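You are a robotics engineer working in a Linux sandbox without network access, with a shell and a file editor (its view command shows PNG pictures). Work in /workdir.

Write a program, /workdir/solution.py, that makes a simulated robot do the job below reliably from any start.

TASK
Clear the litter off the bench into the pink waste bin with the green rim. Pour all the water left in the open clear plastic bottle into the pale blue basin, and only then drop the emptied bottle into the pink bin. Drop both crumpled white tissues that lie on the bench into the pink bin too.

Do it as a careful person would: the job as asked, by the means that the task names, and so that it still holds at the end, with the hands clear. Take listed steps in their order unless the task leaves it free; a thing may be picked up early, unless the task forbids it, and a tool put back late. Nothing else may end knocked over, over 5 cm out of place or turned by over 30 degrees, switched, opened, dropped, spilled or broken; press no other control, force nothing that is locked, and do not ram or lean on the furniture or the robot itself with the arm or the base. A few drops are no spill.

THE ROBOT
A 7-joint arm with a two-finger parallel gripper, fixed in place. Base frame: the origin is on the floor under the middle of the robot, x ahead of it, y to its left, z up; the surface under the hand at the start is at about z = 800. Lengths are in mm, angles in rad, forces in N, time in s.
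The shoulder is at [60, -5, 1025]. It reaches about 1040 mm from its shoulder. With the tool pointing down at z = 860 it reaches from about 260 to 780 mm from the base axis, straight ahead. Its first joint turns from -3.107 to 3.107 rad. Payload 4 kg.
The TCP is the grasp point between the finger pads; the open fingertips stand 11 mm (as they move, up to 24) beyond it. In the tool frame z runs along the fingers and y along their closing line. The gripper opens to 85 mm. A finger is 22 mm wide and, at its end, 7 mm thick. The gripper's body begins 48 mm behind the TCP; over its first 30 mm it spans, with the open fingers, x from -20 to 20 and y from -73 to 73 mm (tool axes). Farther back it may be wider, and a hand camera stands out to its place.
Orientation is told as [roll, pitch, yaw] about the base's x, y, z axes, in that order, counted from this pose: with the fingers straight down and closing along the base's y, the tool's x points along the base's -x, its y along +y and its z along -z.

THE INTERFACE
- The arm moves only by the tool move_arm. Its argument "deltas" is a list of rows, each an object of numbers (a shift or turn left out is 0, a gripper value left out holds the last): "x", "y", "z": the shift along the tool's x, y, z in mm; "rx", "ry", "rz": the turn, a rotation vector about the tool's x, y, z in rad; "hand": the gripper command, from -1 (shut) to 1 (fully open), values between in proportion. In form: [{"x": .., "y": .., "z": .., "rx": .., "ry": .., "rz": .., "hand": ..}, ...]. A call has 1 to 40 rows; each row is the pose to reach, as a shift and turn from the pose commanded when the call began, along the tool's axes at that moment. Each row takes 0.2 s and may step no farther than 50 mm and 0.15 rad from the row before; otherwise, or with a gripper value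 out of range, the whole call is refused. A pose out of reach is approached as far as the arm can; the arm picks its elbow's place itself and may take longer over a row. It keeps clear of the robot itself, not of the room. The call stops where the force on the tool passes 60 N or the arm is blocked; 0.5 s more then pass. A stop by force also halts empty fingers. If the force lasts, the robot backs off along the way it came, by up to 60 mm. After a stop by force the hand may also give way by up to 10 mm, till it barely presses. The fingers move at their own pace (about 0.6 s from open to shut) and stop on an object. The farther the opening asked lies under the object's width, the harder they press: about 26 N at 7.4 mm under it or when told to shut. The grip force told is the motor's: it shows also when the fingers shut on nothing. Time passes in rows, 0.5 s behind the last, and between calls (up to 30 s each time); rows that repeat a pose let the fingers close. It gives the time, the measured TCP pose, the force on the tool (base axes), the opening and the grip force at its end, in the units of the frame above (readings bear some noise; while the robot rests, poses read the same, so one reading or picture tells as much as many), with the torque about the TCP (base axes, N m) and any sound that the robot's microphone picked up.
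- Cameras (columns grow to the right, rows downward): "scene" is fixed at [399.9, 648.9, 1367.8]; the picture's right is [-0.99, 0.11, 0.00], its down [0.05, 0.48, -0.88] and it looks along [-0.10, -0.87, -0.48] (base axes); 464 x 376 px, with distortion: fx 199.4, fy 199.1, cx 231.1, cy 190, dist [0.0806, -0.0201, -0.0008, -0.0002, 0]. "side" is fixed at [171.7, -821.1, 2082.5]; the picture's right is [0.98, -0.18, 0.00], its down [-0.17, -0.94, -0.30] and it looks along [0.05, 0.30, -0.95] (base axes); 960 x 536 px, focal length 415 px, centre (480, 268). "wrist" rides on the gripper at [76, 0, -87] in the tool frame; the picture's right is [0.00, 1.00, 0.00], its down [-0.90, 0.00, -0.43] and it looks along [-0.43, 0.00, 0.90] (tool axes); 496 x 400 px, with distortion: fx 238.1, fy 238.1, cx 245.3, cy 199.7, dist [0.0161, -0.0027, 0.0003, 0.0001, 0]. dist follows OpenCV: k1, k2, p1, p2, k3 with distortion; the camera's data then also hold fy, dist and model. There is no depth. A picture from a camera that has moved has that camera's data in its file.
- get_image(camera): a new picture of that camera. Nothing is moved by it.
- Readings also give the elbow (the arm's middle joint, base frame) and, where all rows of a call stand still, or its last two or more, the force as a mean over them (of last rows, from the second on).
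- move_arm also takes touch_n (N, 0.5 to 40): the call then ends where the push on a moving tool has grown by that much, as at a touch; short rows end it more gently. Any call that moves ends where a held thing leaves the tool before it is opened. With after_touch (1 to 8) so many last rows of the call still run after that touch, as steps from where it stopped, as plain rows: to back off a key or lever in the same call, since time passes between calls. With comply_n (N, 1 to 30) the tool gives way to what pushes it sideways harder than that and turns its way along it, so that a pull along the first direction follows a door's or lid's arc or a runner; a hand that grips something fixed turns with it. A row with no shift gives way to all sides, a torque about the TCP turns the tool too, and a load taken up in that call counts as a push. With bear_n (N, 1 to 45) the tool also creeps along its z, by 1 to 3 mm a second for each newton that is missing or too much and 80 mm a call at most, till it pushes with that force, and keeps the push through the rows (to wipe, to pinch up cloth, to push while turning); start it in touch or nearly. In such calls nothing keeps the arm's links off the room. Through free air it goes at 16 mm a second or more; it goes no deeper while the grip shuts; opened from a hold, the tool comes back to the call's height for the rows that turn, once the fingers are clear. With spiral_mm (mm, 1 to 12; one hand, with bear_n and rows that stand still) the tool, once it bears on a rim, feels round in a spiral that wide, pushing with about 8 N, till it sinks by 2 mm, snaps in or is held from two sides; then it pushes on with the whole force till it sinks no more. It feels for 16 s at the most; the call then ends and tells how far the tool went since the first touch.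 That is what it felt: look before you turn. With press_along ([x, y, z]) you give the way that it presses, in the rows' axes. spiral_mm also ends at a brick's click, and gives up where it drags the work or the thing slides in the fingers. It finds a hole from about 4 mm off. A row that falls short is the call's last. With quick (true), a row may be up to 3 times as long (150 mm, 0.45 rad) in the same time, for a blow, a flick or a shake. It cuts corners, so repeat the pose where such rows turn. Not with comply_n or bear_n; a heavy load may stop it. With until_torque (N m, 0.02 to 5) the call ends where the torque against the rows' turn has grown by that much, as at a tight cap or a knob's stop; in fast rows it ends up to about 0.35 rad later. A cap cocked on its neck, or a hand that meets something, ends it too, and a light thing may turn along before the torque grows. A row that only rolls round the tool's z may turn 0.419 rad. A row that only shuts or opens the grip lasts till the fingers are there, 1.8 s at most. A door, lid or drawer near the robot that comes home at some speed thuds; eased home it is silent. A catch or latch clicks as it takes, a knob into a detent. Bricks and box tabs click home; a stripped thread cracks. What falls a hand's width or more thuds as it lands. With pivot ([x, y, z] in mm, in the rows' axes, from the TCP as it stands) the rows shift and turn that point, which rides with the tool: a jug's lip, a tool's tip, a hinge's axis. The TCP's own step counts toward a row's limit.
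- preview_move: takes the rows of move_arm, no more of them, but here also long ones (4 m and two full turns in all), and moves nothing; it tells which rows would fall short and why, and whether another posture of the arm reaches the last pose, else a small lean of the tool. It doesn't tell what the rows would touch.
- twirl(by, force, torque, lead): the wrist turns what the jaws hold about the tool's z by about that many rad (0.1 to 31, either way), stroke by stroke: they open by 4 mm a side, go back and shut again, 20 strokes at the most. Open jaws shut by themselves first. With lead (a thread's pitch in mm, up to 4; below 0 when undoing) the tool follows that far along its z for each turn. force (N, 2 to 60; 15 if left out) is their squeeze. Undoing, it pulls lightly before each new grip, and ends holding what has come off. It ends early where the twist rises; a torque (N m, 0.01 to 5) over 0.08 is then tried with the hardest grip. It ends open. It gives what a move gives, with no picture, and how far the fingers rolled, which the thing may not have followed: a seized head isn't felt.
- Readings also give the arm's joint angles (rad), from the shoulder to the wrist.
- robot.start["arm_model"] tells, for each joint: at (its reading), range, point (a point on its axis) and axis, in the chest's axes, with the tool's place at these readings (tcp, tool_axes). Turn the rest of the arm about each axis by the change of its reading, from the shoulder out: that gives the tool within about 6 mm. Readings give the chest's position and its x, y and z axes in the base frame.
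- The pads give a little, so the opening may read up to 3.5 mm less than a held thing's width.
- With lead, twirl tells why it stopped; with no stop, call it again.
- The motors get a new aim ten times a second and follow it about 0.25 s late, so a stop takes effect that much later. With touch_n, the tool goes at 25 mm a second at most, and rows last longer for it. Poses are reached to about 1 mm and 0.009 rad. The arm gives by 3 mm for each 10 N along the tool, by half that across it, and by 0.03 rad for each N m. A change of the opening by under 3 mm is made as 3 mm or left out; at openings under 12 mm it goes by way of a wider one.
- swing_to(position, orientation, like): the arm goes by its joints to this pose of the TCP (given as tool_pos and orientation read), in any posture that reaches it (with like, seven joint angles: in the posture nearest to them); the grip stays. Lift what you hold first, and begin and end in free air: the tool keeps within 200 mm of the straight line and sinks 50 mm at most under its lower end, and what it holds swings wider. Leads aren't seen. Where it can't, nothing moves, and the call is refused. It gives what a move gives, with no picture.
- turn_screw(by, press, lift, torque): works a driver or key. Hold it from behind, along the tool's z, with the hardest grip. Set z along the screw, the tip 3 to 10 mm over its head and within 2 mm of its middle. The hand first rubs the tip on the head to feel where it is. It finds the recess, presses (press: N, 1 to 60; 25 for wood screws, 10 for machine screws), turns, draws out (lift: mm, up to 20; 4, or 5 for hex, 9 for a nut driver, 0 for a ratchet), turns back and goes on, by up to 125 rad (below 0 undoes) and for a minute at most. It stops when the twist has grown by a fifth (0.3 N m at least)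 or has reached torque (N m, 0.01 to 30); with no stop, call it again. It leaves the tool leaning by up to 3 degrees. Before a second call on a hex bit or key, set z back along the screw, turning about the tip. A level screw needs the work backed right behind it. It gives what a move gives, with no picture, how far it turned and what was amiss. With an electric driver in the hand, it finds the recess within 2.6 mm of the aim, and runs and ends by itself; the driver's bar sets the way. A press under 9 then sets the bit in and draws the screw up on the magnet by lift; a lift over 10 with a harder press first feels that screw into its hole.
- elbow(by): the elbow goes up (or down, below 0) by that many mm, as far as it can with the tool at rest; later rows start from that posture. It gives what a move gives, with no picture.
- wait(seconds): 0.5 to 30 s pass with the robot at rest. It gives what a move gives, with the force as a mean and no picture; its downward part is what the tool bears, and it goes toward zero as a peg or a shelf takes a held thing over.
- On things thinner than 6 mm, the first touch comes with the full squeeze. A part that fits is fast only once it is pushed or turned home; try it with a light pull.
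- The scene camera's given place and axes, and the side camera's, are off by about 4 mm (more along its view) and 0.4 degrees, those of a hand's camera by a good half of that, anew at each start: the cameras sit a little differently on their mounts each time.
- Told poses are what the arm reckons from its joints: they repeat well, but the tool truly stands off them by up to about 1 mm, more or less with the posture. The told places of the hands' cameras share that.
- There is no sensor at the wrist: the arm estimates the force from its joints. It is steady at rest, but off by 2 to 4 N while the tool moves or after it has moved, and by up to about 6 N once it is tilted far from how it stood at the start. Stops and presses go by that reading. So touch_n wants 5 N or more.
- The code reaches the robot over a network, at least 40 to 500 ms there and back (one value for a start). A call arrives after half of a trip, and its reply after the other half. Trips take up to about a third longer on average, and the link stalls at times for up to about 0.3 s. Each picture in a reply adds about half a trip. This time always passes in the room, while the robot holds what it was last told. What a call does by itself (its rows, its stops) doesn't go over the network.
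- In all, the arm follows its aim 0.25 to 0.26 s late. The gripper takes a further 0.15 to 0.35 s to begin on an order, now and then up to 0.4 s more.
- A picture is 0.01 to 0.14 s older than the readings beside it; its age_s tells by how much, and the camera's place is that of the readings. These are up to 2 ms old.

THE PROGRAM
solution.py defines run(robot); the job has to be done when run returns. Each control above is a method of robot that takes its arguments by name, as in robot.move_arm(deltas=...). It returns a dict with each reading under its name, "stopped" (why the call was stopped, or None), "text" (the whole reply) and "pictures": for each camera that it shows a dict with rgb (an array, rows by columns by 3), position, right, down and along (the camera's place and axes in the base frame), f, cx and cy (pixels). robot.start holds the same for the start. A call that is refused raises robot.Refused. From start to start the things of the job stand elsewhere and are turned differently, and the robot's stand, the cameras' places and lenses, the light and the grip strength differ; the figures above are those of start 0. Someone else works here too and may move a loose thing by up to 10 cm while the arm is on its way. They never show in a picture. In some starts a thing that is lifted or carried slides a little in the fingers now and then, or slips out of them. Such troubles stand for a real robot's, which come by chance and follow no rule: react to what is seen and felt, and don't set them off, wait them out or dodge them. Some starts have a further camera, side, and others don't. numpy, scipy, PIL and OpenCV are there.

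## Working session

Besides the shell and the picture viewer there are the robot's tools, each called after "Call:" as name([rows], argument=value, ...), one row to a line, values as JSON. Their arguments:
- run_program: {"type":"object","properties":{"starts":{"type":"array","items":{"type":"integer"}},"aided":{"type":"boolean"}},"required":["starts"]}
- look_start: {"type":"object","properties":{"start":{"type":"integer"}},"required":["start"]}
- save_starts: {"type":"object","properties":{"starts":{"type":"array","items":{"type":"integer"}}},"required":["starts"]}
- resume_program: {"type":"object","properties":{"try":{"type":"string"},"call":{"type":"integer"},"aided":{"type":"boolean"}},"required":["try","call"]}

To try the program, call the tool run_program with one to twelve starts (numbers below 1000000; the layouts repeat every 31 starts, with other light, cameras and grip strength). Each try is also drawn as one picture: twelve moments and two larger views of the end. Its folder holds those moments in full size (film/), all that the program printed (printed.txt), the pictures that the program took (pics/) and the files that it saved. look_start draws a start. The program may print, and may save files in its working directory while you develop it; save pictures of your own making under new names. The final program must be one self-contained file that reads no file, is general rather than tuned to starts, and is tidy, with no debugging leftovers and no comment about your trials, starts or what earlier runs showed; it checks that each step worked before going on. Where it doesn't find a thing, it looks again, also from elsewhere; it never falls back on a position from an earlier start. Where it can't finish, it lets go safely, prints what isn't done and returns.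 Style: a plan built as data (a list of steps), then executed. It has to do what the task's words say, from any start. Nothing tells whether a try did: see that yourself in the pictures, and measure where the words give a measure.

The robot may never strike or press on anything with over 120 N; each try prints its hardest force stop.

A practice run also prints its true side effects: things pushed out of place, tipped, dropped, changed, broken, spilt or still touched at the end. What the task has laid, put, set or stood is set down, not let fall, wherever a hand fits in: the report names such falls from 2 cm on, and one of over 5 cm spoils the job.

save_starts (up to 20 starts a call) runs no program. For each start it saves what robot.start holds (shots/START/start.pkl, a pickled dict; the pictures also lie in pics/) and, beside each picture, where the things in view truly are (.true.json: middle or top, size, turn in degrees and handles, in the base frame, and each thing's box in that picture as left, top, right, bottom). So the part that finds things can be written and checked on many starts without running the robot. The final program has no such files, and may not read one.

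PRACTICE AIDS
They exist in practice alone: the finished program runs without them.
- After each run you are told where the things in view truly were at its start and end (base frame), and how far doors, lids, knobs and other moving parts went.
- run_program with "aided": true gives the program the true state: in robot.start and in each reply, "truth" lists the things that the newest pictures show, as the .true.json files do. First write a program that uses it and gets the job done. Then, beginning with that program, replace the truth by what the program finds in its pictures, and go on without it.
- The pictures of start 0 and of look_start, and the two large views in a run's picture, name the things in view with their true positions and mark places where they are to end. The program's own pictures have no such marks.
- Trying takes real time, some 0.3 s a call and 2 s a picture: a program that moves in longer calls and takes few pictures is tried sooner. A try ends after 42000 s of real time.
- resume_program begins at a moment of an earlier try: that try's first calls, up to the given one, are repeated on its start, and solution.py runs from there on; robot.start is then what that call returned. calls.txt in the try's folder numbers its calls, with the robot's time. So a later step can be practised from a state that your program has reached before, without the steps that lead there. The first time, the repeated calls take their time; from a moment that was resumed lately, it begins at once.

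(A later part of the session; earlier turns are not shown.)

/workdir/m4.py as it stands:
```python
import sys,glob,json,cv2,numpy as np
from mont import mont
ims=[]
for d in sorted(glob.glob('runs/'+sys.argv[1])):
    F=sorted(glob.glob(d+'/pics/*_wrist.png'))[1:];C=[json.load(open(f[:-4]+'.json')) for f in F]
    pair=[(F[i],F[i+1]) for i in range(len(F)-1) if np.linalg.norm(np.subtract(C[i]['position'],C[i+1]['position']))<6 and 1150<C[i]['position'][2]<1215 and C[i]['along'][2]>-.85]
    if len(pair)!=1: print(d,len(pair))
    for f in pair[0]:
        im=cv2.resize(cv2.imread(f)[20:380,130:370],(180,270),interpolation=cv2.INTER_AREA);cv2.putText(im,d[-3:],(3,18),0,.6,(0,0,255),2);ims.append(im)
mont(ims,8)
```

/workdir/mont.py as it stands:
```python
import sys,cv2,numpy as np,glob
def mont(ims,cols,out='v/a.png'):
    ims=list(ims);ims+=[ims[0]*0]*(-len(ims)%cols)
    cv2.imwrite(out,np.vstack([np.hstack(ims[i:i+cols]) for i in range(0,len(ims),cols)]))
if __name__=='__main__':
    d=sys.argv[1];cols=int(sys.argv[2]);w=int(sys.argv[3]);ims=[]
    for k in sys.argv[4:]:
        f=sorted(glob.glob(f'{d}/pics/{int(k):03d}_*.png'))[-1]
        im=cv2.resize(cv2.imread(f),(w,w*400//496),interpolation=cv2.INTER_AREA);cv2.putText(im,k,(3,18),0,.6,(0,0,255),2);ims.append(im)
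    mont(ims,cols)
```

```bash
cd /workdir && python3 m4.py '01[56]*' && python3 -c "
import cv2;im=cv2.imread('v/a.png');cv2.imwrite('v/a.png',cv2.resize(im,None,fx=.85,fy=.85,interpolation=cv2.INTER_AREA))"; md5sum solution.py v/final_a.py; grep -nE "open\(|truth|pickle|json|spy|SCEN" solution.py; cat runs/01[456]*/printed.txt | sort | uniq -c
```

```text
d6461467b35cb19eafca6eadf725d527  solution.py
d6461467b35cb19eafca6eadf725d527  v/final_a.py
     31 Done: the water is in the basin; the bottle and both tissues are in the bin.
```

View /workdir/v/a.png

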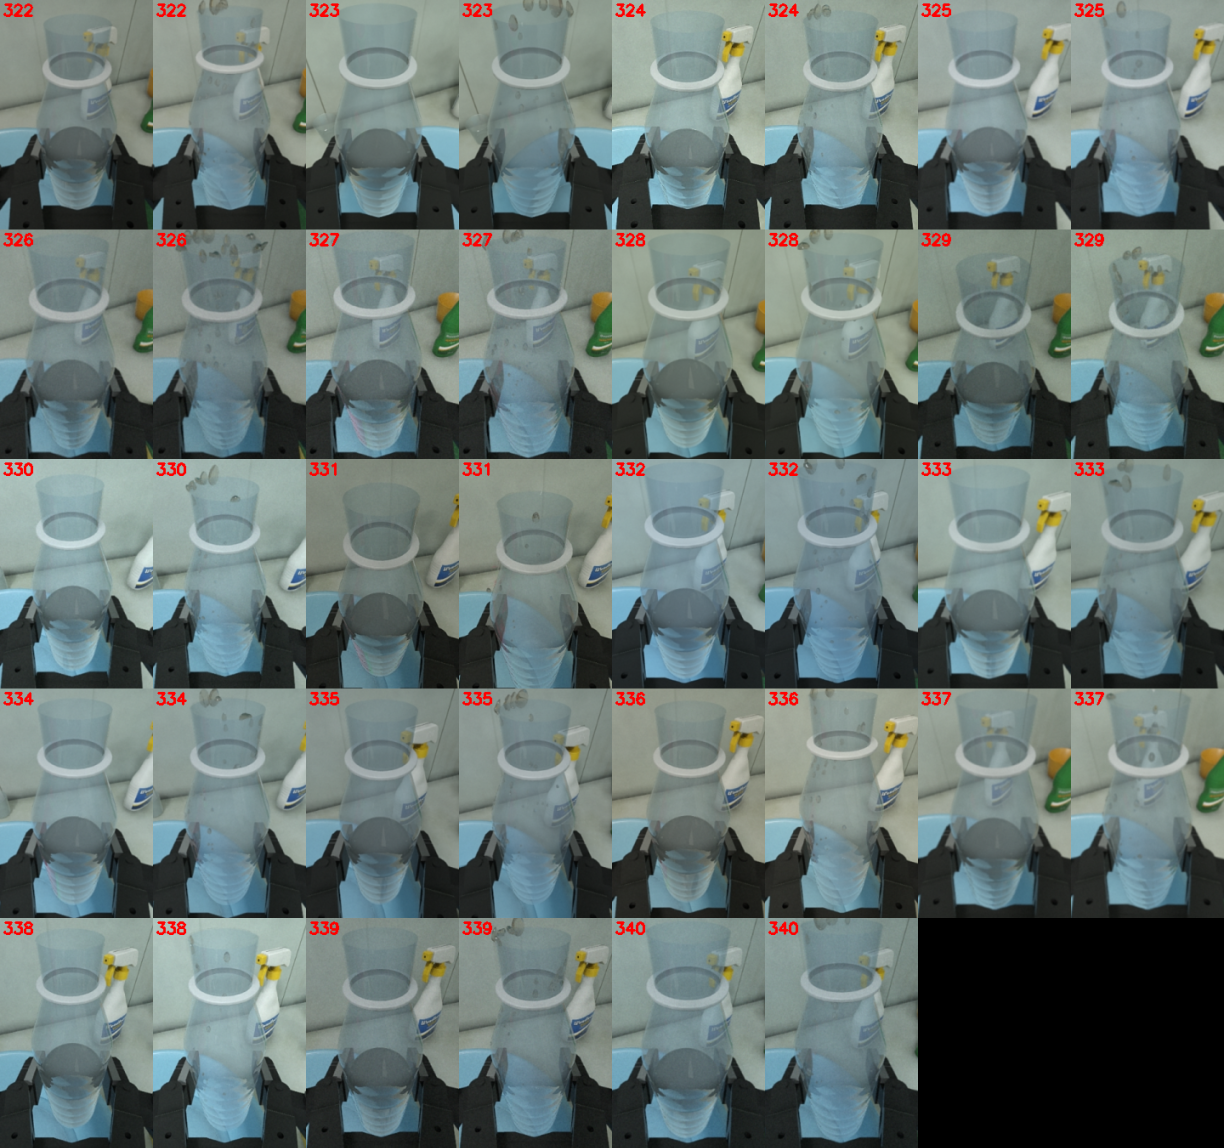

